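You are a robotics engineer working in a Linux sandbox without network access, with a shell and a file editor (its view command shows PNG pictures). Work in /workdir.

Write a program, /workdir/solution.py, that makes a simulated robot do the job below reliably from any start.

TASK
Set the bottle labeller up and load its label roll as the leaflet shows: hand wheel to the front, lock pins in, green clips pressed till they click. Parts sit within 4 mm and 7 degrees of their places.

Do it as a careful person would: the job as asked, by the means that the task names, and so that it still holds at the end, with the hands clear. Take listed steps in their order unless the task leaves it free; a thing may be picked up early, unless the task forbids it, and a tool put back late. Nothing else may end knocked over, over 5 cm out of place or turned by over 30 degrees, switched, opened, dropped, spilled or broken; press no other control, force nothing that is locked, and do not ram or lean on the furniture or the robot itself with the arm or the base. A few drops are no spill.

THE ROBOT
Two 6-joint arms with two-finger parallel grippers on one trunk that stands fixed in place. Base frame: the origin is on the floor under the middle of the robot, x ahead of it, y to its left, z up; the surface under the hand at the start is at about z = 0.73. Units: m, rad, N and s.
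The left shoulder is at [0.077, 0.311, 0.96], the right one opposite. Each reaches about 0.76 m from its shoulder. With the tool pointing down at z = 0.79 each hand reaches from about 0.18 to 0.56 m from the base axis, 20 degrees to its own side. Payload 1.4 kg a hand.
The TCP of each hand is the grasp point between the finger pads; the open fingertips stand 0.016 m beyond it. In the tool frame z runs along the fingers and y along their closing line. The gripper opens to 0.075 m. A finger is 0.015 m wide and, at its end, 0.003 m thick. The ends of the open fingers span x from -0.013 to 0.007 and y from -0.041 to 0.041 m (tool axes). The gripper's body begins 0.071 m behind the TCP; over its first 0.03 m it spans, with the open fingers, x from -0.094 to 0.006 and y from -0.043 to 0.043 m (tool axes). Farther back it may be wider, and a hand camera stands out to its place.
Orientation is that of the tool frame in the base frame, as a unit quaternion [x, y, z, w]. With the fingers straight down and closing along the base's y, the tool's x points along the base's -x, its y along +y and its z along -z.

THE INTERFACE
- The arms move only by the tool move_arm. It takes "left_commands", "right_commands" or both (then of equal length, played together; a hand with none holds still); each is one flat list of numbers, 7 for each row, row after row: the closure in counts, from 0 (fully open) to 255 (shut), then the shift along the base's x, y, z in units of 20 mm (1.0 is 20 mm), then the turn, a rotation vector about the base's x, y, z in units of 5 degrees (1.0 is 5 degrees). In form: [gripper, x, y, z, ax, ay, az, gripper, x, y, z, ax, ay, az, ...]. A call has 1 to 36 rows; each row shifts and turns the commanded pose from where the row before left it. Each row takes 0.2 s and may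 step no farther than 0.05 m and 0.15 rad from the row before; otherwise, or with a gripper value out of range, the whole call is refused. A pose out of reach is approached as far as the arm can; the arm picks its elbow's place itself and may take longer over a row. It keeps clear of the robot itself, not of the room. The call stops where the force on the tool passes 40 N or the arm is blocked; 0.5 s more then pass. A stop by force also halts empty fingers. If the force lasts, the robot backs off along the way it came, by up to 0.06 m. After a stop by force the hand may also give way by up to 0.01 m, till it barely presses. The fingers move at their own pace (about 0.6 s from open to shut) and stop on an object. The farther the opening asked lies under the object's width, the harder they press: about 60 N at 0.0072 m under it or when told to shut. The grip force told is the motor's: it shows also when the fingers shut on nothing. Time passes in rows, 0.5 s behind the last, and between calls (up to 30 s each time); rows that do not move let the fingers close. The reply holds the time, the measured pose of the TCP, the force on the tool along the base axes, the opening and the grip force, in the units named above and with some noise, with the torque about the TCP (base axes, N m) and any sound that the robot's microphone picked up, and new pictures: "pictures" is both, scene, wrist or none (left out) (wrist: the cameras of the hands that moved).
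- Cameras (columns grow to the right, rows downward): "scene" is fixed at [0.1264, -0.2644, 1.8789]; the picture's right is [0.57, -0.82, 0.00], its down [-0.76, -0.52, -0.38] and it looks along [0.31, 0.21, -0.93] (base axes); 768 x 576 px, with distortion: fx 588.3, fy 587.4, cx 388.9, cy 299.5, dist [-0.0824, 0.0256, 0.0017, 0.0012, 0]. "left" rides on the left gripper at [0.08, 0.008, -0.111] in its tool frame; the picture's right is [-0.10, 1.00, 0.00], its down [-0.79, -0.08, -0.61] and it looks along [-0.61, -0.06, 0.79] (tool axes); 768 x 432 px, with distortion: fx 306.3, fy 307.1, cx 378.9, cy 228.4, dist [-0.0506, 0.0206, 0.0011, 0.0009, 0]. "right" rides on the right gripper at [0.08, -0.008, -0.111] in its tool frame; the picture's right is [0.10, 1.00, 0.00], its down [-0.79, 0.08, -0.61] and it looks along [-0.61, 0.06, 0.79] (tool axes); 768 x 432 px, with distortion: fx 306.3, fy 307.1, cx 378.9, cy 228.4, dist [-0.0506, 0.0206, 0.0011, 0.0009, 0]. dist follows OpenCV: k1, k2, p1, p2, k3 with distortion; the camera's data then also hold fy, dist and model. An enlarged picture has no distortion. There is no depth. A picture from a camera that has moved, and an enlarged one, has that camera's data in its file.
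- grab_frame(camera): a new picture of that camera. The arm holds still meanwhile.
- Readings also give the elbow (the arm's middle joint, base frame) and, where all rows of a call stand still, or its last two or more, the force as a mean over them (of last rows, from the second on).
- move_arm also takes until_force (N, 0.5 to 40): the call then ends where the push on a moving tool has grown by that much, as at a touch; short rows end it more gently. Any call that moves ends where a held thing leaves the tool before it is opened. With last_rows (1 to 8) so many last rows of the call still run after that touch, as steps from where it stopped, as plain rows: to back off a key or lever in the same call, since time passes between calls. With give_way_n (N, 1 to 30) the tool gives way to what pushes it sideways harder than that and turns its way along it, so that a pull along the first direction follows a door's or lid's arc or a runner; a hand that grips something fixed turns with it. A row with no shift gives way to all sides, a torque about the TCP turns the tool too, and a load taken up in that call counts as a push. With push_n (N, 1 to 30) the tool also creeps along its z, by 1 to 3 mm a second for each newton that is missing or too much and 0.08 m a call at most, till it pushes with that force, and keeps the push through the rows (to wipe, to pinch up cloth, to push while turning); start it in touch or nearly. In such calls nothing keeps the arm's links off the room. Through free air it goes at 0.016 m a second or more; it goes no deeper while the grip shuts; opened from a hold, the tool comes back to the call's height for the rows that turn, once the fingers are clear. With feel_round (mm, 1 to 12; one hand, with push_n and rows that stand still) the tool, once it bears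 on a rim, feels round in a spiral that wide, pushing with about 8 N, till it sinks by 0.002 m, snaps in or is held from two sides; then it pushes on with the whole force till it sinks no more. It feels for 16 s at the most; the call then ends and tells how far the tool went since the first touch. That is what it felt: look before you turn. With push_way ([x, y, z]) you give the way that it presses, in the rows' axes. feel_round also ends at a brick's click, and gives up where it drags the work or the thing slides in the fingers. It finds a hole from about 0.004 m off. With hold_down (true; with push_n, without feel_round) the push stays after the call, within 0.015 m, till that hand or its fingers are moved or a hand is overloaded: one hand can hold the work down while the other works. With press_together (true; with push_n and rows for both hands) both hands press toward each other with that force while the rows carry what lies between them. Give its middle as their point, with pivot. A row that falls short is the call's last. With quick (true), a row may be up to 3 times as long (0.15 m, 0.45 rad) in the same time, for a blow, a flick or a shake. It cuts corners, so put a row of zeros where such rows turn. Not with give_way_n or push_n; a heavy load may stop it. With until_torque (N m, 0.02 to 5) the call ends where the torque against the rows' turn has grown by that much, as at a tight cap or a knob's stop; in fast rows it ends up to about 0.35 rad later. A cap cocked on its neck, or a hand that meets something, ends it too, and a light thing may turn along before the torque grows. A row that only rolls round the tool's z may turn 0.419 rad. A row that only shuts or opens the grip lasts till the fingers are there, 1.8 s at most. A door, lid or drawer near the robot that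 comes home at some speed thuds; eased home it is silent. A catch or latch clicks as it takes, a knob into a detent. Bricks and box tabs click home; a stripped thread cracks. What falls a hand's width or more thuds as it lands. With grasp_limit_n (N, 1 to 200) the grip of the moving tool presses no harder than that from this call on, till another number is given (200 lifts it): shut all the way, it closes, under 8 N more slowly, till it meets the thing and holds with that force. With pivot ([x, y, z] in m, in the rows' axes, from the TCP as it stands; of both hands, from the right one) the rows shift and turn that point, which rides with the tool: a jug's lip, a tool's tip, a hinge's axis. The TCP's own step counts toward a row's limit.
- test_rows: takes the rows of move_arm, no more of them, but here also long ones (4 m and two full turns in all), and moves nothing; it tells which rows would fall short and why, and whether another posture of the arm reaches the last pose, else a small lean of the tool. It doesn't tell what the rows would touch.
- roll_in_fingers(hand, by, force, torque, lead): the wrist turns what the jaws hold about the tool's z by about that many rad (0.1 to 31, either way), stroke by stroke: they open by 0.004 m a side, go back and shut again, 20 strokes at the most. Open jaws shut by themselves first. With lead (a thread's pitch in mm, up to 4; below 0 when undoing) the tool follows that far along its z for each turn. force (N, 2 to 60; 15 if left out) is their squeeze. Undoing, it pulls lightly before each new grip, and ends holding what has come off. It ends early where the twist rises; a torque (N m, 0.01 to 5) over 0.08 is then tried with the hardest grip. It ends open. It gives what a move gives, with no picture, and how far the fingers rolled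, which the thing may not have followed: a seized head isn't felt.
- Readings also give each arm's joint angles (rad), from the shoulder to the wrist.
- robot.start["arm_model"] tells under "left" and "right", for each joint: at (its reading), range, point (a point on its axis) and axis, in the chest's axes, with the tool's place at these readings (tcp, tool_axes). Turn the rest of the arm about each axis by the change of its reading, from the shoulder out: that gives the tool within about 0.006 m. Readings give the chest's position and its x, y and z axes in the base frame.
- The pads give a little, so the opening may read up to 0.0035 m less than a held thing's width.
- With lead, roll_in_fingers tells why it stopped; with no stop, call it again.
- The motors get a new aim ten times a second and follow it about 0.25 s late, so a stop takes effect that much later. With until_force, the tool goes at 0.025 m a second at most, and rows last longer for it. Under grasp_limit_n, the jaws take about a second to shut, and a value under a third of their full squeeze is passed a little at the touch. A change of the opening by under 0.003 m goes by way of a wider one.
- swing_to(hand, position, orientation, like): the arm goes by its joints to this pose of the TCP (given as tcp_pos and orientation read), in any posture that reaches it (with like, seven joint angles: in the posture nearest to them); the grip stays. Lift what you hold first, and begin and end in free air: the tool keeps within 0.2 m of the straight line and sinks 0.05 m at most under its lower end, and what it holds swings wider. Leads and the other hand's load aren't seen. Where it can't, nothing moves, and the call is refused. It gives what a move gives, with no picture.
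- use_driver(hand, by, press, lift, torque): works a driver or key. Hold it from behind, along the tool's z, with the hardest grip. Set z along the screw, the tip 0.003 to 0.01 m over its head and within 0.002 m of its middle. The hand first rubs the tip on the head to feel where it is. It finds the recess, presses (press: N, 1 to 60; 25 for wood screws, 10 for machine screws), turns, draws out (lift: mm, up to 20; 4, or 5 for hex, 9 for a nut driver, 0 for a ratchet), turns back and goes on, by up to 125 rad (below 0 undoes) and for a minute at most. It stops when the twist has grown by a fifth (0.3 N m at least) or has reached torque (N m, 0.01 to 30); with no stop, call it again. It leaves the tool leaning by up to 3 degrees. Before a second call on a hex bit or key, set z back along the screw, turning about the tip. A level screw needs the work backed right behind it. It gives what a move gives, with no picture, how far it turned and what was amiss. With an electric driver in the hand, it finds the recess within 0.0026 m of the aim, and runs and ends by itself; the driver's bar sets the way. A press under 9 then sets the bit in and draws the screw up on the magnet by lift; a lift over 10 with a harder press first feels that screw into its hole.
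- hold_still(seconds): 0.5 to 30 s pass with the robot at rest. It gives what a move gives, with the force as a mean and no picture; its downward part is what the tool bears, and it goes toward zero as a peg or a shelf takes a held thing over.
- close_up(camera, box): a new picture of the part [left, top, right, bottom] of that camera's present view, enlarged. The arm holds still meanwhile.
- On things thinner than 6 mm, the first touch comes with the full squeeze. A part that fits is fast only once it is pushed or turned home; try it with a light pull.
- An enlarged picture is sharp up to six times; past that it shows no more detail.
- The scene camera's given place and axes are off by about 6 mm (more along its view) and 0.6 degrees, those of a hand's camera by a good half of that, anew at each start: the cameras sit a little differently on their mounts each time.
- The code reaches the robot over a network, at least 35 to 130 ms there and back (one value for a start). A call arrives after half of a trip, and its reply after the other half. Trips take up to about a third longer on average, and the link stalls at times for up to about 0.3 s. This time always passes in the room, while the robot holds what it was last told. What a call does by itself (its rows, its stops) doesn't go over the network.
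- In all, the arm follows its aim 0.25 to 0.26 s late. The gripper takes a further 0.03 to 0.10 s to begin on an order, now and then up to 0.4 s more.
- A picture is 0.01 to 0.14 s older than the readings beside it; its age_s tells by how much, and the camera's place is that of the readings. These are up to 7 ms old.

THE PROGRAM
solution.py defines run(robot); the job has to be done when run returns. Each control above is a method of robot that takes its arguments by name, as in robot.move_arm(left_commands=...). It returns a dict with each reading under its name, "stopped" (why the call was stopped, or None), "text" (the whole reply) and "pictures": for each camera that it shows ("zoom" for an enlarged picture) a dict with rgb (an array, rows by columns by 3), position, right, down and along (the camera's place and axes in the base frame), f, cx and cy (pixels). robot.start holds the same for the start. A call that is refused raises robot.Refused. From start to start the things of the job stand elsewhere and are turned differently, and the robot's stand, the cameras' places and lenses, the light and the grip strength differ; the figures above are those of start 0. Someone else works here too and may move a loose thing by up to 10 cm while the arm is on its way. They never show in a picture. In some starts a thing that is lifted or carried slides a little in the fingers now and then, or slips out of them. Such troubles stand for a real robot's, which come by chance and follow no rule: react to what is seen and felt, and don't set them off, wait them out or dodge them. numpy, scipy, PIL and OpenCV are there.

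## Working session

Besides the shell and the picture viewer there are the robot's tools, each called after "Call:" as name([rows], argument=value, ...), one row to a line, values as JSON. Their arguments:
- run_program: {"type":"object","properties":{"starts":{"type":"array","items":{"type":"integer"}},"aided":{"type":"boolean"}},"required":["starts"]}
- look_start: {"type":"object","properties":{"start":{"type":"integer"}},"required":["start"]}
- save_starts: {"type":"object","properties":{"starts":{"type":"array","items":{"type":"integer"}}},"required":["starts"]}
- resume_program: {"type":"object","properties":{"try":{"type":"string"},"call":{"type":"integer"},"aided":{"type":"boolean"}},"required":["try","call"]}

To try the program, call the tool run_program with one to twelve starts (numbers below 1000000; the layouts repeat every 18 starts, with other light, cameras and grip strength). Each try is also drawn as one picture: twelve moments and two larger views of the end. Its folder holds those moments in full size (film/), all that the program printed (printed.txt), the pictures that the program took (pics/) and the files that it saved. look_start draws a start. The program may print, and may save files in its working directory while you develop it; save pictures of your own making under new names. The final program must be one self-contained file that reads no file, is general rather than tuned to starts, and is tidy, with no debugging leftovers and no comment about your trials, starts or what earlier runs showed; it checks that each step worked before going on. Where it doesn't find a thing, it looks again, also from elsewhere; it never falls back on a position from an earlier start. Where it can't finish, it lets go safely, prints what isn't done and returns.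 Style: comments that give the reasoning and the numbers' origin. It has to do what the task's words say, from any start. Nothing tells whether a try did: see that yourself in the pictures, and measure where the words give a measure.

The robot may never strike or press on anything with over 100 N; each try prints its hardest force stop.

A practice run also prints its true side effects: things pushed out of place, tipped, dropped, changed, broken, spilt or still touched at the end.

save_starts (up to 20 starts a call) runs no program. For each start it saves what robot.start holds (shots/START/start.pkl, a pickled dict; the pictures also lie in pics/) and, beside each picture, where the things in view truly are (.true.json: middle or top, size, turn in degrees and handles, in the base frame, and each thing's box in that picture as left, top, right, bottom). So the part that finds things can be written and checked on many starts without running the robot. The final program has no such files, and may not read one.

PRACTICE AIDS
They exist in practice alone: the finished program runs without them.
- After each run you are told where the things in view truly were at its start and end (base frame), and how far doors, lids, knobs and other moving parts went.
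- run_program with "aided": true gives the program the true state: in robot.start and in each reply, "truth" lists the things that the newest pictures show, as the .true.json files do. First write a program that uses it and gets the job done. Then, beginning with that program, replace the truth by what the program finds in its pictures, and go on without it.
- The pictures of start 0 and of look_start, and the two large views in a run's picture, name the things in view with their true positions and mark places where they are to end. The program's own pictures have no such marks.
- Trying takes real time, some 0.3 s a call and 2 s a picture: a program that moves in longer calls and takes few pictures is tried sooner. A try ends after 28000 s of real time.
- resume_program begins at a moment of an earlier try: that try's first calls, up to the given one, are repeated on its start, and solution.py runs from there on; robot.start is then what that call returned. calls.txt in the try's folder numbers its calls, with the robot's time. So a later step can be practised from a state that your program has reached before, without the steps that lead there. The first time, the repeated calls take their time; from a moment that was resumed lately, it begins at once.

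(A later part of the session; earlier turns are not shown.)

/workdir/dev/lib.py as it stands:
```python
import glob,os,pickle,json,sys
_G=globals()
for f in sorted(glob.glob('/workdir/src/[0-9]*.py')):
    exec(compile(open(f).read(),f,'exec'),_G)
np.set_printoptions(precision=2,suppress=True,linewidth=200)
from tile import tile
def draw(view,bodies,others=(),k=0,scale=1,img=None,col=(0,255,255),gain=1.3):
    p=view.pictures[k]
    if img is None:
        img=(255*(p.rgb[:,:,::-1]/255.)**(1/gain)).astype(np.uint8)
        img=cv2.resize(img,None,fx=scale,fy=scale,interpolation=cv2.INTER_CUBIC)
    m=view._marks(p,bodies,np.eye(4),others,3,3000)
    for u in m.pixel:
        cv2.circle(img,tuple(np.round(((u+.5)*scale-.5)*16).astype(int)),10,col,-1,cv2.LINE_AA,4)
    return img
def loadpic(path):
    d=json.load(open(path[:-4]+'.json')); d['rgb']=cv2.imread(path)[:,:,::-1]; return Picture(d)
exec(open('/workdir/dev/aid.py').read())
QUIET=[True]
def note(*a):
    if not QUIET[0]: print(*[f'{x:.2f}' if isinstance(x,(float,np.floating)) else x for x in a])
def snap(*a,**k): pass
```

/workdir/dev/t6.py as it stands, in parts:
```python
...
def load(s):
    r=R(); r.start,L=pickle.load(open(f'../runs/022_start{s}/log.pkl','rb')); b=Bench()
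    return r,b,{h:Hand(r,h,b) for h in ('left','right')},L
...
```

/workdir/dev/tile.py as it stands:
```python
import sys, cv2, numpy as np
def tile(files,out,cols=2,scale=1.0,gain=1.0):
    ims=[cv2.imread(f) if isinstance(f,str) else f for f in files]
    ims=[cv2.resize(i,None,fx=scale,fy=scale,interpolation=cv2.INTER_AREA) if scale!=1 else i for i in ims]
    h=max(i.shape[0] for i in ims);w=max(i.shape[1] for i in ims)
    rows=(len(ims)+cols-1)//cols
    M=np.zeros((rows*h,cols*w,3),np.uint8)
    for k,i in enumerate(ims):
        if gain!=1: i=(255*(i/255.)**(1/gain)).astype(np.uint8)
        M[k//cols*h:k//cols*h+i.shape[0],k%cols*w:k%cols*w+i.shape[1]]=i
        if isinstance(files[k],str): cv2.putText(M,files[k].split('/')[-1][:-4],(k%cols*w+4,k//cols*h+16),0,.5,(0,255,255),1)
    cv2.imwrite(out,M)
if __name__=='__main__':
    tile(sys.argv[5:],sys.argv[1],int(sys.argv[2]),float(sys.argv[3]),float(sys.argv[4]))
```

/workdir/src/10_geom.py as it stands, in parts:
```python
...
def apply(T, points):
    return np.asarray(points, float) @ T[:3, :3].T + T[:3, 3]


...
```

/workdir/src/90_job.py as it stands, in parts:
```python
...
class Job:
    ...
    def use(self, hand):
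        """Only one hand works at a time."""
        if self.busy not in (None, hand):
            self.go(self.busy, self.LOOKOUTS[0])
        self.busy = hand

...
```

Call:
run_program(starts=[14,1], aided=true)

```text
start 14: the program ran to its end; ended at 70 s after 503 calls; force stops 0; side effects: none; picture: runs/027_start14/film.png
truly, at the start (base frame, m): yellow guide disc middle [0.352, 0.443, 0.772], turned -88.0 degrees; yellow guide disc middle [0.432, 0.445, 0.772], turned -88.0 degrees; label roll middle [0.428, 0.364, 0.766], turned -28.0 degrees; blue take-up spool middle [0.309, 0.193, 0.75], turned 71.0 degrees; red lock pin middle [0.541, 0.474, 0.77], turned -88.0 degrees; red lock pin middle [0.543, 0.419, 0.77], turned -88.0 degrees; side plate middle [0.498, -0.281, 0.765], turned -90.0 degrees; side plate middle [0.556, -0.282, 0.765], turned -90.0 degrees; orange drive roller middle [0.378, -0.37, 0.751], turned -18.0 degrees; black roller middle [0.378, -0.238, 0.76], turned -90.0 degrees; white peel plate middle [0.378, -0.174, 0.756], turned -90.0 degrees; green axle clip middle [0.498, -0.178, 0.745], turned -90.0 degrees; green axle clip middle [0.556, -0.179, 0.745], turned -90.0 degrees; reel board middle [0.459, 0.396, 0.748], turned -88.0 degrees; pink cleaning cloth middle [0.38, 0.673, 0.755]; washing tray middle [0.47, 0.67, 0.742], turned -90.0 degrees
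truly, at the end (base frame, m): yellow guide disc middle [0.352, 0.443, 0.772], turned -88.0 degrees; yellow guide disc middle [0.432, 0.445, 0.772], turned -88.0 degrees; label roll middle [0.428, 0.364, 0.766], turned -28.0 degrees; blue take-up spool middle [0.309, 0.193, 0.75], turned 71.0 degrees; red lock pin middle [0.541, 0.474, 0.77], turned -88.0 degrees; red lock pin middle [0.543, 0.419, 0.77], turned -88.0 degrees; side plate middle [0.498, -0.281, 0.765], turned -90.0 degrees; side plate middle [0.556, -0.282, 0.765], turned -90.0 degrees; orange drive roller middle [0.378, -0.37, 0.751], turned -18.0 degrees; black roller middle [0.378, -0.238, 0.76], turned -90.0 degrees; white peel plate middle [0.378, -0.174, 0.756], turned -90.0 degrees; green axle clip middle [0.498, -0.178, 0.745], turned -90.0 degrees; green axle clip middle [0.556, -0.179, 0.745], turned -90.0 degrees; roller board middle [0.438, -0.246, 0.74], turned -90.0 degrees; reel board middle [0.459, 0.396, 0.748], turned -88.0 degrees; labeller base middle [0.47, 0.075, 0.782], turned -90.0 degrees

start 1: the program ran to its end; ended at 48 s after 503 calls; force stops 0; side effects: none; picture: runs/027_start1/film.png
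truly, at the start (base frame, m): yellow guide disc middle [0.389, 0.324, 0.772], turned -87.0 degrees; yellow guide disc middle [0.469, 0.327, 0.772], turned -87.0 degrees; label roll middle [0.489, 0.235, 0.767], turned -153.0 degrees; blue take-up spool middle [0.34, 0.108, 0.75], turned 167.0 degrees; red lock pin middle [0.578, 0.357, 0.77], turned -87.0 degrees; red lock pin middle [0.58, 0.302, 0.77], turned -87.0 degrees; side plate middle [0.55, -0.38, 0.765], turned -90.0 degrees; side plate middle [0.608, -0.38, 0.765], turned -90.0 degrees; orange drive roller middle [0.48, -0.45, 0.752], turned 155.0 degrees; black roller middle [0.351, -0.05, 0.744], turned 19.0 degrees; white peel plate middle [0.43, -0.273, 0.756], turned -90.0 degrees; green axle clip middle [0.55, -0.277, 0.745], turned -90.0 degrees; green axle clip middle [0.614, -0.247, 0.745], turned 59.0 degrees; labeller base middle [0.52, -0.025, 0.782], turned -90.0 degrees; reel board middle [0.496, 0.278, 0.748], turned -87.0 degrees; roller board middle [0.49, -0.345, 0.74], turned -90.0 degrees
truly, at the end (base frame, m): yellow guide disc middle [0.389, 0.324, 0.772], turned -87.0 degrees; yellow guide disc middle [0.469, 0.327, 0.772], turned -87.0 degrees; label roll middle [0.489, 0.235, 0.767], turned -153.0 degrees; blue take-up spool middle [0.34, 0.108, 0.75], turned 167.0 degrees; red lock pin middle [0.578, 0.357, 0.77], turned -87.0 degrees; red lock pin middle [0.58, 0.302, 0.77], turned -87.0 degrees; side plate middle [0.55, -0.38, 0.765], turned -90.0 degrees; side plate middle [0.608, -0.38, 0.765], turned -90.0 degrees; orange drive roller middle [0.48, -0.45, 0.752], turned 155.0 degrees; black roller middle [0.351, -0.05, 0.744], turned 19.0 degrees; white peel plate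 middle [0.43, -0.273, 0.756], turned -90.0 degrees; green axle clip middle [0.55, -0.277, 0.745], turned -90.0 degrees; green axle clip middle [0.614, -0.247, 0.745], turned 59.0 degrees; reel board middle [0.496, 0.278, 0.748], turned -87.0 degrees; labeller base middle [0.52, -0.025, 0.782], turned -90.0 degrees; roller board middle [0.49, -0.345, 0.74], turned -90.0 degrees
```

```bash
cd /workdir/dev; cat > t9.py <<'E'
from lib import *
import re,collections
rows=[]
for s in (14,1):
    side,pt,ax,at,out=pickle.load(open(f'../runs/027_start{s}/log.pkl','rb')); sg=1 if side=='left' else -1
    print(side,collections.Counter(re.sub(r'[-\d.]+','',t)[:110] for q,T,t in out).most_common(6))
    for q,T,t in out:
        rows.append((q*np.array([sg,1,1,1,sg,sg]),T,sg,'body' in t,'short' in t))
print(pt,ax)
import matplotlib; matplotlib.use('Agg'); import matplotlib.pyplot as plt
q=np.array([r[0] for r in rows]); bad=np.array([r[3] for r in rows]); sh=np.array([r[4] for r in rows])
W=np.array([apply(r[1],(0,0,-.19))*(1,r[2],1) for r in rows])
f,a=plt.subplots(2,3,figsize=(15,8)); c=np.where(bad,'r',np.where(sh,'y','g'))
for A,(u,v,n) in zip(a.flat,[(q[:,2],q[:,3],'q2 q3'),(q[:,2],q[:,0],'q2 q0'),(q[:,2],q[:,1],'q2 q1'),(W[:,0],W[:,1],'Wx Wy'),(W[:,0],W[:,2],'Wx Wz'),(q[:,3],q[:,4],'q3 q4')]): A.scatter(u,v,c=c,s=8); A.set_title(n)
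plt.tight_layout(); plt.savefig('/tmp/a.png',dpi=90)
E
python3 t9.py
```

```text
right [('every row is in reach', 461), ("right hand would fall short: row  (row : the arm would meet the robot's body; short by  m and  rad; no clear p", 24), ("right hand would fall short: row ,  (row : the arm would meet the robot's body; short by  m and  rad; no clear", 13), ("right hand would fall short: row ,  (row : the arm would meet the robot's body; short by  m and  rad; another ", 1), ("right hand would fall short: row , ,  (row : the arm would meet the robot's body; short by  m and  rad; no cle", 1)]
left [('every row is in reach', 466), ("left hand would fall short: row  (row : the arm would meet the robot's body; short by  m and  rad; no clear po", 24), ("left hand would fall short: row ,  (row : the arm would meet the robot's body; short by  m and  rad; no clear ", 7), ("left hand would fall short: row ,  (row : the arm would meet the robot's body; short by  m and  rad; another p", 2), ("left hand would fall short: row  (row : the arm would meet the robot's body; short by  m and  rad; another pos", 1)]
[[0.1 0.3 0.9]
 [0.1 0.3 1. ]
 [0.1 0.3 1.2]
 [0.4 0.1 1.2]
 [0.4 0.1 1.2]
 [0.4 0.1 1.1]] [[ 0.   0.  -1. ]
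 [ 0.5  0.9  0. ]
 [ 0.5  0.9  0. ]
 [ 0.5  0.9  0. ]
 [ 0.9 -0.5  0. ]
 [-0.   0.   1. ]]Traceback (most recent call last):
  File "/workdir/dev/t9.py", line 10, in <module>
    import matplotlib; matplotlib.use('Agg'); import matplotlib.pyplot as plt
    ^^^^^^^^^^^^^^^^^
ModuleNotFoundError: No module named 'matplotlib'
```

```bash
cd /workdir; ls; wc -l src/*.py dev/*.py; cat build.sh
```

```text
__pycache__
build.sh
dev
mont.py
pics
rect.py
runs
shots
solution.py
src
start0
    91 src/10_geom.py
   141 src/20_shape.py
   171 src/30_parts.py
   304 src/40_vision.py
   170 src/50_arm.py
   158 src/55_bench.py
   205 src/60_hand.py
   142 src/70_plan.py
   289 src/80_work.py
   182 src/90_job.py
    80 dev/aid.py
    37 dev/ba.py
   126 dev/cal.py
    28 dev/e1.py
    14 dev/e2.py
    30 dev/e3.py
     8 dev/e4.py
     7 dev/e5.py
    18 dev/e6.py
     5 dev/ed.py
     4 dev/full.py
    47 dev/kin0.py
    22 dev/lib.py
    25 dev/m1.py
    20 dev/m2.py
    31 dev/m3.py
    30 dev/m4.py
    14 dev/mktruth.py
    32 dev/mot0.py
    96 dev/pm.py
    14 dev/t1.py
    16 dev/t2.py
    21 dev/t3.py
    18 dev/t4.py
    11 dev/t5.py
    17 dev/t6.py
    25 dev/t7.py
    23 dev/t8.py
    15 dev/t9.py
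    14 dev/tile.py
  2701 total
#!/bin/bash
# usage: build.sh [dev file appended]
cd /workdir; cat src/[0-9]*.py > solution.py
for f in "$@"; do cat $f >> solution.py; done
python3 -m py_compile solution.py
```

```bash
cd /workdir; cat src/00* src/10_geom.py src/20_shape.py src/30_parts.py 2>/dev/null
```

```text
from functools import cached_property, lru_cache

import numpy as np
import cv2
from scipy.linalg import block_diag
from scipy.optimize import least_squares
from scipy.spatial import ConvexHull
from scipy.spatial.transform import Rotation

MM = 0.001
DEG = np.pi / 180
EX, EY, EZ = np.eye(3)


class Mishap(Exception):
    """A step didn't turn out as it should."""


# ---------------------------------------------------------------------------------------------
# Poses (4 x 4 matrices)
# ---------------------------------------------------------------------------------------------

def unit(v):
    v = np.asarray(v, float)
    return v / np.maximum(np.linalg.norm(v, axis=-1, keepdims=True), 1e-12)


def rot(vector):
    return cv2.Rodrigues(np.asarray(vector, float))[0]


def rotvec(matrix):
    return Rotation.from_matrix(matrix).as_rotvec()


def pose(position=(0, 0, 0), rotation=None):
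    T = np.eye(4)
    T[:3, 3] = position
    if rotation is not None:
        T[:3, :3] = rotation
    return T


def inv(T):
    return pose(-T[:3, :3].T @ T[:3, 3], T[:3, :3].T)


def apply(T, points):
    return np.asarray(points, float) @ T[:3, :3].T + T[:3, 3]


def shifted(T, by):
    return pose(T[:3, 3] + by, T[:3, :3])


def twist(delta, pivot):
    """The motion that turns by delta[3:] about the pivot and shifts by delta[:3]."""
    R = rot(delta[3:])
    return pose(pivot + delta[:3] - R @ pivot, R)


def difference(T, start):
    """Shift and turn, in the outer frame, that lead from start to T."""
    return np.r_[T[:3, 3] - start[:3, 3], rotvec(T[:3, :3] @ start[:3, :3].T)]


def moved(T, delta):
    return twist(delta, T[:3, 3]) @ T


def skew(v):
    return np.array([[0, -v[2], v[1]], [v[2], 0, -v[0]], [-v[1], v[0], 0.0]])


def turn_between(a, b):
    """The smallest rotation that takes direction a to direction b."""
    axis = np.cross(a, b)
    return rot(unit(axis) * np.arctan2(np.linalg.norm(axis), np.dot(a, b)))


def angle_between(a, b):
    return np.arctan2(np.linalg.norm(np.cross(a, b)), np.dot(a, b))


def spread(shift_mm, turn_deg, axes=None):
    """Covariance of a pose from standard deviations along and about the given axes."""
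    sigma = np.r_[np.broadcast_to(shift_mm, 3) * MM, np.broadcast_to(turn_deg, 3) * DEG]
    B = np.kron(np.eye(2), np.eye(3) if axes is None else axes)
    return B @ np.diag(sigma ** 2) @ B.T


# ---------------------------------------------------------------------------------------------
# Shapes: the edges that a camera sees of a thing, and convex solids that hide and obstruct
# ---------------------------------------------------------------------------------------------

class Shape:
    """Built in millimetres, stored in metres."""
    STEP = 1.0      # mm between edge samples

    def __init__(self):
        self.edges = np.zeros((0, 13))      # point, tangent, both face normals, colour
        self.mantles = np.zeros((0, 9))     # point on the axis, axis, radius, slope, colour
        self.solids = []                    # planes (normal, offset), centre, bounding radius
        self.corners = np.zeros((0, 3))

    def _add(self, points, tangent, normal1, normal2, colour):
        columns = [np.broadcast_to(c, points.shape) for c in (tangent, normal1, normal2)]
        rows = np.column_stack([points * MM, *columns, np.full(len(points), colour)])
        self.edges = np.vstack([self.edges, rows])

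    def _fractions(self, length):
        count = max(int(length / self.STEP + 0.37), 1)
        return (np.arange(count)[:, None] + 0.5) / count

    def line(self, a, b, normal1, normal2, colour=0):
        a, b = np.array(a, float), np.array(b, float)
        points = a + (b - a) * self._fractions(np.linalg.norm(b - a))
        self._add(points, unit(b - a), normal1, normal2, colour)
        return self

    def solid(self, corners):
        corners = np.array(corners, float) * MM
        planes = np.unique(ConvexHull(corners).equations.round(7), axis=0)
        centre = (corners.min(0) + corners.max(0)) / 2
        self.solids.append((planes, centre, np.linalg.norm(corners - centre, axis=1).max()))
        self.corners = np.vstack([self.corners, corners])
        self.half = np.ptp(self.corners, axis=0) / 2
        self.middle = self.corners.min(0) + self.half
        return self

    def block(self, *spans):
        return self.solid([(x, y, z) for x in spans[0] for y in spans[1] for z in spans[2]])

    def prism(self, outline, axis, span, colour=0, hollow=False):
        """The edges of an anticlockwise outline, in the two axes after `axis`, drawn out over span."""
        u, v, w = np.roll(np.eye(3), -axis - 1, axis=0)
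        corners = np.array([a * u + b * v for a, b in outline])
        following = np.roll(corners, -1, axis=0)
        normals = unit(np.cross(following - corners, w)) * (-1 if hollow else 1)
        for a, b, normal, before in zip(corners, following, normals, np.roll(normals, 1, axis=0)):
            self.line(a + span[0] * w, b + span[0] * w, normal, w if hollow else -w, colour)
            self.line(a + span[1] * w, b + span[1] * w, normal, w, colour)
            self.line(a + span[0] * w, a + span[1] * w, normal, before, colour)
        return self

    def box(self, x, y, z, colour=0):
        self.prism([(x[0], y[0]), (x[1], y[0]), (x[1], y[1]), (x[0], y[1])], 2, z, colour)
        return self.block(x, y, z)

    def socket(self, centre, inner, wall, z, colour=0):
        """A rectangular frame that stands on a plate."""
        def outline(half):
            return np.array(centre) + half * np.array([(-1, -1), (1, -1), (1, 1), (-1, 1)])
        inside, outside = outline(np.array(inner) / 2), outline(np.array(inner) / 2 + wall)
        self.prism(outside, 2, z, colour).prism(inside, 2, z, colour, hollow=True)
        for k in (0, 2):
            self.block((outside[k, 0], inside[k, 0]), outside[::2, 1], z)
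            self.block(outside[::2, 0], (outside[k, 1], inside[k, 1]), z)
        return self

    def ring(self, centre, axis, radius, slant1, slant2, colour=0):
        """A circular edge; the slants are its faces' normals as (axial, radial)."""
        u, v, w = np.roll(np.eye(3), -axis - 1, axis=0)
        phi = 2 * np.pi * self._fractions(2 * np.pi * radius)
        out = np.cos(phi) * u + np.sin(phi) * v
        self._add(centre + radius * out, np.cross(w, out), slant1[0] * w + slant1[1] * out,
                  slant2[0] * w + slant2[1] * out, colour)
        return self

    def lathe(self, profile, centre=(0, 0, 0), axis=0, colour=0):
        """A turned body from its profile of (position along the axis, radius)."""
        u, v, w = np.roll(np.eye(3), -axis - 1, axis=0)
        profile = np.array([(profile[0][0], 0), *profile, (profile[-1][0], 0)], float)
        slants = unit(np.diff(profile, axis=0))[:, ::-1] * (-1, 1)
        for (at, radius), before, after in zip(profile[1:-1], slants, slants[1:]):
            self.ring(centre + at * w, axis, radius, before, after, colour)
        phi = np.arange(16)[:, None] * np.pi / 8
        for a, b in zip(profile[1:-1], profile[2:-1]):
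            if b[0] > a[0]:
                at, radius = (a + (b - a) * self._fractions(b[0] - a[0])).T
                rest = np.tile([(b[1] - a[1]) / (b[0] - a[0]), colour], (len(at), 1))
                rows = [(centre + at[:, None] * w) * MM, np.tile(w, (len(at), 1)), radius * MM, rest]
                self.mantles = np.vstack([self.mantles, np.column_stack(rows)])
                self.solid(np.vstack([centre + s * w + r * (np.cos(phi) * u + np.sin(phi) * v)
                                      for s, r in (a, b)]))
        return self

    def samples(self, eye):
        """Edge samples as seen from the eye: point, tangent, outward direction where the edge is an
        outline (else zero), colour, and whether any of its faces is turned to the eye."""
        point, tangent, n1, n2 = np.split(self.edges[:, :12], 4, axis=1)
        front1, front2 = (((eye - point) * n).sum(1) > 0 for n in (n1, n2))
        parts = [(point, tangent, unit(n1 + n2) * (front1 != front2)[:, None], self.edges[:, 12],
                  front1 | front2)]
        middle, axis, (radius, slope, colour) = self.mantles[:, :3], self.mantles[:, 3:6], self.mantles[:, 6:].T
        along = ((eye - middle) * axis).sum(1)
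        across = eye - middle - along[:, None] * axis
        cos = (radius + slope * along) / np.maximum(np.linalg.norm(across, axis=1), 1e-9)
        sin = np.sqrt(np.maximum(1 - cos ** 2, 0))
        for side in (-1, 1):
            out = cos[:, None] * unit(across) + side * sin[:, None] * np.cross(axis, unit(across))
            parts.append((middle + radius[:, None] * out, unit(axis + slope[:, None] * out), out, colour,
                          np.abs(cos) < 1))
        return [np.concatenate(column) for column in zip(*parts)]

    def hides(self, points, eye, margin):
        """Which points lie behind the solids, grown by the margin?"""
        hidden = np.zeros(len(points), bool)
        ray = points - eye
        length2 = (ray * ray).sum(1)
        for planes, centre, radius in self.solids:
            nearest = np.clip(ray @ (centre - eye) / length2, 0, 1)[:, None] * ray + eye - centre
            near = np.flatnonzero(((nearest * nearest).sum(1) < (radius + abs(margin)) ** 2) & ~hidden)
            if len(near):
                start = planes[:, :3] @ eye + planes[:, 3] - margin
                rate = ray[near] @ planes[:, :3].T + 1e-12
                cross = -start / rate
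                enter = np.where(rate < 0, cross, 0).max(1)
                hidden[near] = np.maximum(enter, 0) < np.minimum(np.where(rate > 0, cross, 1).min(1), 1)
        return hidden

    @cached_property
    def filling(self):
        """Points spread through the solids."""
        points = self.middle + self.half * np.random.default_rng(0).uniform(-1, 1, (600, 3))
        return points[self.distance(points) < -0.5 * MM]

    def distance(self, points):
        """How far each point is from the solids; near corners a little less than the truth."""
        return np.min([(points @ planes[:, :3].T + planes[:, 3]).max(1) for planes, _, _ in self.solids], axis=0)


# ---------------------------------------------------------------------------------------------
# The kit. Sizes are in mm, measured in close views. Every part has the frame that it will have in
# the labeller: x to the back, y to the left, z up, with the origin in its middle.
# ---------------------------------------------------------------------------------------------

YELLOW, BLUE, RED, ORANGE, GREEN, BLACK, TEAL, WHITE = range(1, 9)
# Hue and its tolerance, range of saturation, range of brightness. The wood is yellow too, but paler.
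COLOURS = {YELLOW: ((43, 9), (0.66, 1), (0.2, 9)), BLUE: ((216, 20), (0.33, 1), (0.1, 9)),
           RED: ((3, 10), (0.6, 1), (0.1, 9)), ORANGE: ((20, 8), (0.68, 1), (0.2, 9)),
           GREEN: ((118, 19), (0.35, 1), (0.2, 9)), BLACK: ((0, 180), (0, 0.5), (0, 0.42)),
           TEAL: ((152, 28), (0.16, 1), (0.08, 9)), WHITE: ((0, 180), (0, 0.5), (0.75, 9))}

DECK = 10                       # top of the base plate
SOCKET_X, SOCKET_Y, SOCKET_TOP = 56, -95, 24
SHAFTS, SHAFT_Z, SHAFT_END, SHAFT_RADIUS = (118.3, 35.2), 85.2, -49.4, 12       # left and right
WALL, PIN_X = 28, -36           # the face that the reels lie against; the holes in the shafts
PLATE_TOP = DECK + 55
# The notches of a side plate, from left to right: place, width, depth.
PEEL_NOTCH, BLACK_NOTCH, KEY_NOTCH, ORANGE_NOTCH = (45, 5.1, 20), (12, 9, 18), (-8, 6.6, 7), (-28, 9, 18)
AXLE = 4
PEEL_EAR = -5.5                 # the lower edge of the peel plate's ears


def base_shape():
    shape = Shape().box((-84.7, 84.7), (-169.8, 169.8), (0, DECK - 0.7))       # bevels hide the true edges
    shape.box((WALL + 0.2, 37.3), (9.4, 154.5), (DECK, 104.4))
    for y in SHAFTS:
        shape.lathe([(SHAFT_END, 9), (SHAFT_END + 4, SHAFT_RADIUS), (WALL, SHAFT_RADIUS)], (0, y, SHAFT_Z))
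        shape.ring(np.array([PIN_X, y, SHAFT_Z + SHAFT_RADIUS - 0.4]), 2, 4.1, (1, 0), (1, 0))
    for x in (-SOCKET_X, SOCKET_X):
        shape.socket((x, SOCKET_Y), (8.7, 121.2), 3.8, (DECK, SOCKET_TOP - 0.3))
    label = [(-77.7, 30.1, DECK), (-62, 30.1, DECK), (-62, 130, DECK), (-77.7, 130, DECK)]
    for a, b in zip(label, label[1:] + label[:1]):
        shape.line(a, b, EZ, EZ)
    return shape


PLATE_HOLDERS, PEEL_HOLDER = ((59.8, -35.2), (117.8, -35.2)), (-59.7, 71.9)
DISC_HOLDERS, PIN_STANDS = ((-105.2, 50.6), (-25.3, 50.6)), ((84.7, 74.8), (84.7, 19.8))


def roller_board_shape():
    shape = Shape().box((-150, 150), (-105, 105), (0, 8))
    for place in PLATE_HOLDERS:
        shape.socket(place, (10.8, 123.4), 3, (8, 16))
    shape.socket(PEEL_HOLDER, (104.8, 4.8), 3.5, (8, 16))
    for x in (-89.6, -21.4):
        for y in (7.4, -62):
            shape.block((x - 5, x + 5), (y - 18, y + 18), (8, 14))          # a roller's cradle and its horns
            for side in (-1, 1):
                shape.block((x - 5, x + 5), (y + side * 13, y + side * 18), (8, 22))
    return shape


def reel_board_shape():
    shape = Shape().box((-150, 150), (-105, 105), (0, 8))
    for place in DISC_HOLDERS:
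        shape.socket(place, (10, 54.7), 3.4, (8, 20))
    for x, y in PIN_STANDS:
        shape.lathe([(8, 7.6), (35.5, 7.6)], (x, y, 0), axis=2)
    for x, half, rails in ((-82.6, 24.3, (-77.5, -31.2)), (48.3, 30, (-72.1, -37.8))):
        for y in rails:
            shape.box((x - half, x + half), (y - 2.4, y + 2.4), (8, 13))
    return shape


def plate_shape():
    outline = [(-60, -27.5), (60, -27.5), (60, 27.5)]
    for y, width, depth in (PEEL_NOTCH, BLACK_NOTCH, KEY_NOTCH, ORANGE_NOTCH):
        outline += [(y + side * width / 2, 27.5 - low * depth) for side, low in ((1, 0), (1, 1), (-1, 1), (-1, 0))]
    outline.append((-60, 27.5))
    shape = Shape().prism(outline, 0, (-4, 4))
    for (left, top), (right, _) in zip(outline[2::2], outline[3::2]):
        shape.block((-4, 4), (right, left), (-27.5, top))
    return shape


def peel_shape():
    half = [(18, 68), (PEEL_EAR, 68), (PEEL_EAR, 51.2), (-18, 51.2)]
    shape = Shape().prism(half + [(z, -x) for z, x in half[::-1]], 1, (-2, 2))
    return shape.block((-51.2, 51.2), (-2, 2), (-18, 18)).block((-68, 68), (-2, 2), (PEEL_EAR, 18))


def mirrored(half):
    return [(-x, radius) for x, radius in half[::-1]] + half


def roller_shape(colour, front, back):
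    collar = [(47, 7), (50.2, 7), (50.2, AXLE)]
    shape = Shape().lathe([(-47, 13.9), (47, 13.9)], colour=colour).lathe(collar + [(back, AXLE)])
    return shape.lathe(front + mirrored(collar)[:3])


def reel_shape(half, bores, colour=0):
    shape = Shape().lathe(mirrored(half), colour=colour)
    for side in (-1, 1):
        for radius in bores:
            shape.ring(EX * side * half[-1][0], 0, radius, (side, 0), (side, 0))
    return shape


def finger_shape(gap):
    """The fingers, in the tool frame, and the gripper's body behind them."""
    shape = Shape()
    # Cuts across a finger: z, x of its front and back, y of its inside and of its outside in front and behind.
    cuts = [(16, 6, -5.6, 0, 2.6, 2.6), (-10.2, 6.3, -27.9, 0.56, 7.1, 7.1), (-53.3, 6.7, -64.1, 3.1, 24.4, 13.6)]
    for side in (-1, 1):
        rings = [np.array([(x, side * (gap / 2 + y), z)
                           for x, y in ((front, inner), (front, outer), (back, behind), (back, inner))])
                 for z, front, back, inner, outer, behind in cuts]
        for near, far in zip(rings, rings[1:]):
            normals = side * unit(np.cross(np.roll(far, -1, axis=0) - far, near - far))
            normals *= np.sign(normals[0] @ EX)
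            for k in range(4):
                shape.line(near[k], far[k], normals[k], normals[k - 1])
                if near is rings[0]:
                    shape.line(near[k], near[(k + 1) % 4], normals[k], EZ)
            shape.solid(np.vstack([near, far]))
    return shape.block((-94, 7), (-gap / 2 - 24, gap / 2 + 24), (-101, cuts[-1][0]))


class Kind:
    """A kind of part. The fingers always close along its y."""

    def __init__(self, name, shape, width, holds, clearance, colour=0, axis=None, reversible=True, lift=15,
                 ups=(EZ,), count=1, tints=None):
        self.name, self.shape, self.colour, self.count = name, shape, colour, count
        self.tints = {colour: 0.5} if tints is None else tints      # the least share of each colour in its face
        self.width = width * MM                 # between the fingers
        self.holds = np.array(holds) * MM       # where the pads may lie, the best place first
        self.clearance = clearance * MM         # on each side, between the open fingers and the part
        self.lift = lift * MM                   # straight up, to be out of its holder
        self.axis = axis                        # of a round part
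        self.reversible = reversible            # the same after half a turn about z
        self.ups = ups                          # which of its sides can be up when it lies loose

    def rests(self):
        """Its poses on a level floor at the origin, 15 degrees apart."""
        poses = []
        for up in self.ups:
            span = 15 if up is self.axis else 180 if self.reversible and up is EZ else 360
            poses += [pose(-(self.shape.corners @ up).min() * EZ, rot(EZ * yaw * DEG) @ turn_between(up, EZ))
                      for yaw in range(0, span, 15)]
        return poses


PLATE = Kind('side plate', plate_shape(), 31, [(0, -8, 23.5)], 3, reversible=False, ups=(EZ, EX, -EX), count=2,
             tints={})
BLACK_ROLLER = Kind('black roller', roller_shape(BLACK, [(-65.5, AXLE)], 65.5), 28,
                    [(x, 0, z) for z in (1.5, 5) for x in (0, -14, 14)], 6, BLACK, EX)
ORANGE_ROLLER = Kind('orange roller', roller_shape(ORANGE, [(-79.5, 20.3), (-67.3, 20.3), (-67.3, AXLE)], 65.5), 28,
                     [(x, 0, z) for z in (1.5, 5) for x in (-8, 6, -20)], 6, ORANGE, EX, reversible=False)
PEEL = Kind('peel plate', peel_shape(), 4, [(0, 0, 10)], 8, ups=(EZ, EY), tints={WHITE: 0.3})
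CLIP = Kind('green clip', Shape().box((-7.4, 7.4), (-32, 32), (-7.5, 7.4), GREEN), 64, [(0, 0, 9.5), (0, 0, 11)], 3,
            GREEN, count=2)
DISC = Kind('guide disc', reel_shape([(3.7, 34)], [12.6], YELLOW), 68, [(-3.5, 0, 0)], 3.5, YELLOW, EX, lift=18,
            ups=(EZ, EX), count=2)
ROLL = Kind('label roll', reel_shape([(19.8, 28.1)], [12.6, 15.1]), 56, [(-6, 0, 0)], 8, TEAL, EX, ups=(EZ, EX),
            tints={TEAL: 0.05, WHITE: 0.12})
SPOOL = Kind('spool', reel_shape([(24, 16.2), (24, 20), (27.6, 20)], [12.6], BLUE), 32, [(-4, 0, 0), (-4, 0, 4.5)], 7,
             BLUE, EX, ups=(EZ, EX))
PIN = Kind('lock pin', Shape().lathe([(-4.3, 6.3), (29.4, 6.3)], axis=2, colour=RED).lathe([(-28, 3), (-4.3, 3)], axis=2),
           13, [(-1.5, 0, 22)], 9, RED, EZ, reversible=False, lift=32, ups=(EX,), count=2)
KINDS = ORANGE_ROLLER, SPOOL, CLIP, DISC, PIN, BLACK_ROLLER, ROLL, PLATE, PEEL      # the easiest to see first

# The boards, each with the parts that stand in its holders.
BOARD = 8       # thickness
BOARDS = ((roller_board_shape(), [*((PLATE, (*place, BOARD + 27.5)) for place in PLATE_HOLDERS),
                                  (PEEL, (*PEEL_HOLDER, BOARD + 18))]),
          (reel_board_shape(), [*((DISC, (*place, BOARD + 34)) for place in DISC_HOLDERS),
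                                *((PIN, (*place, 40)) for place in PIN_STANDS)]))
```

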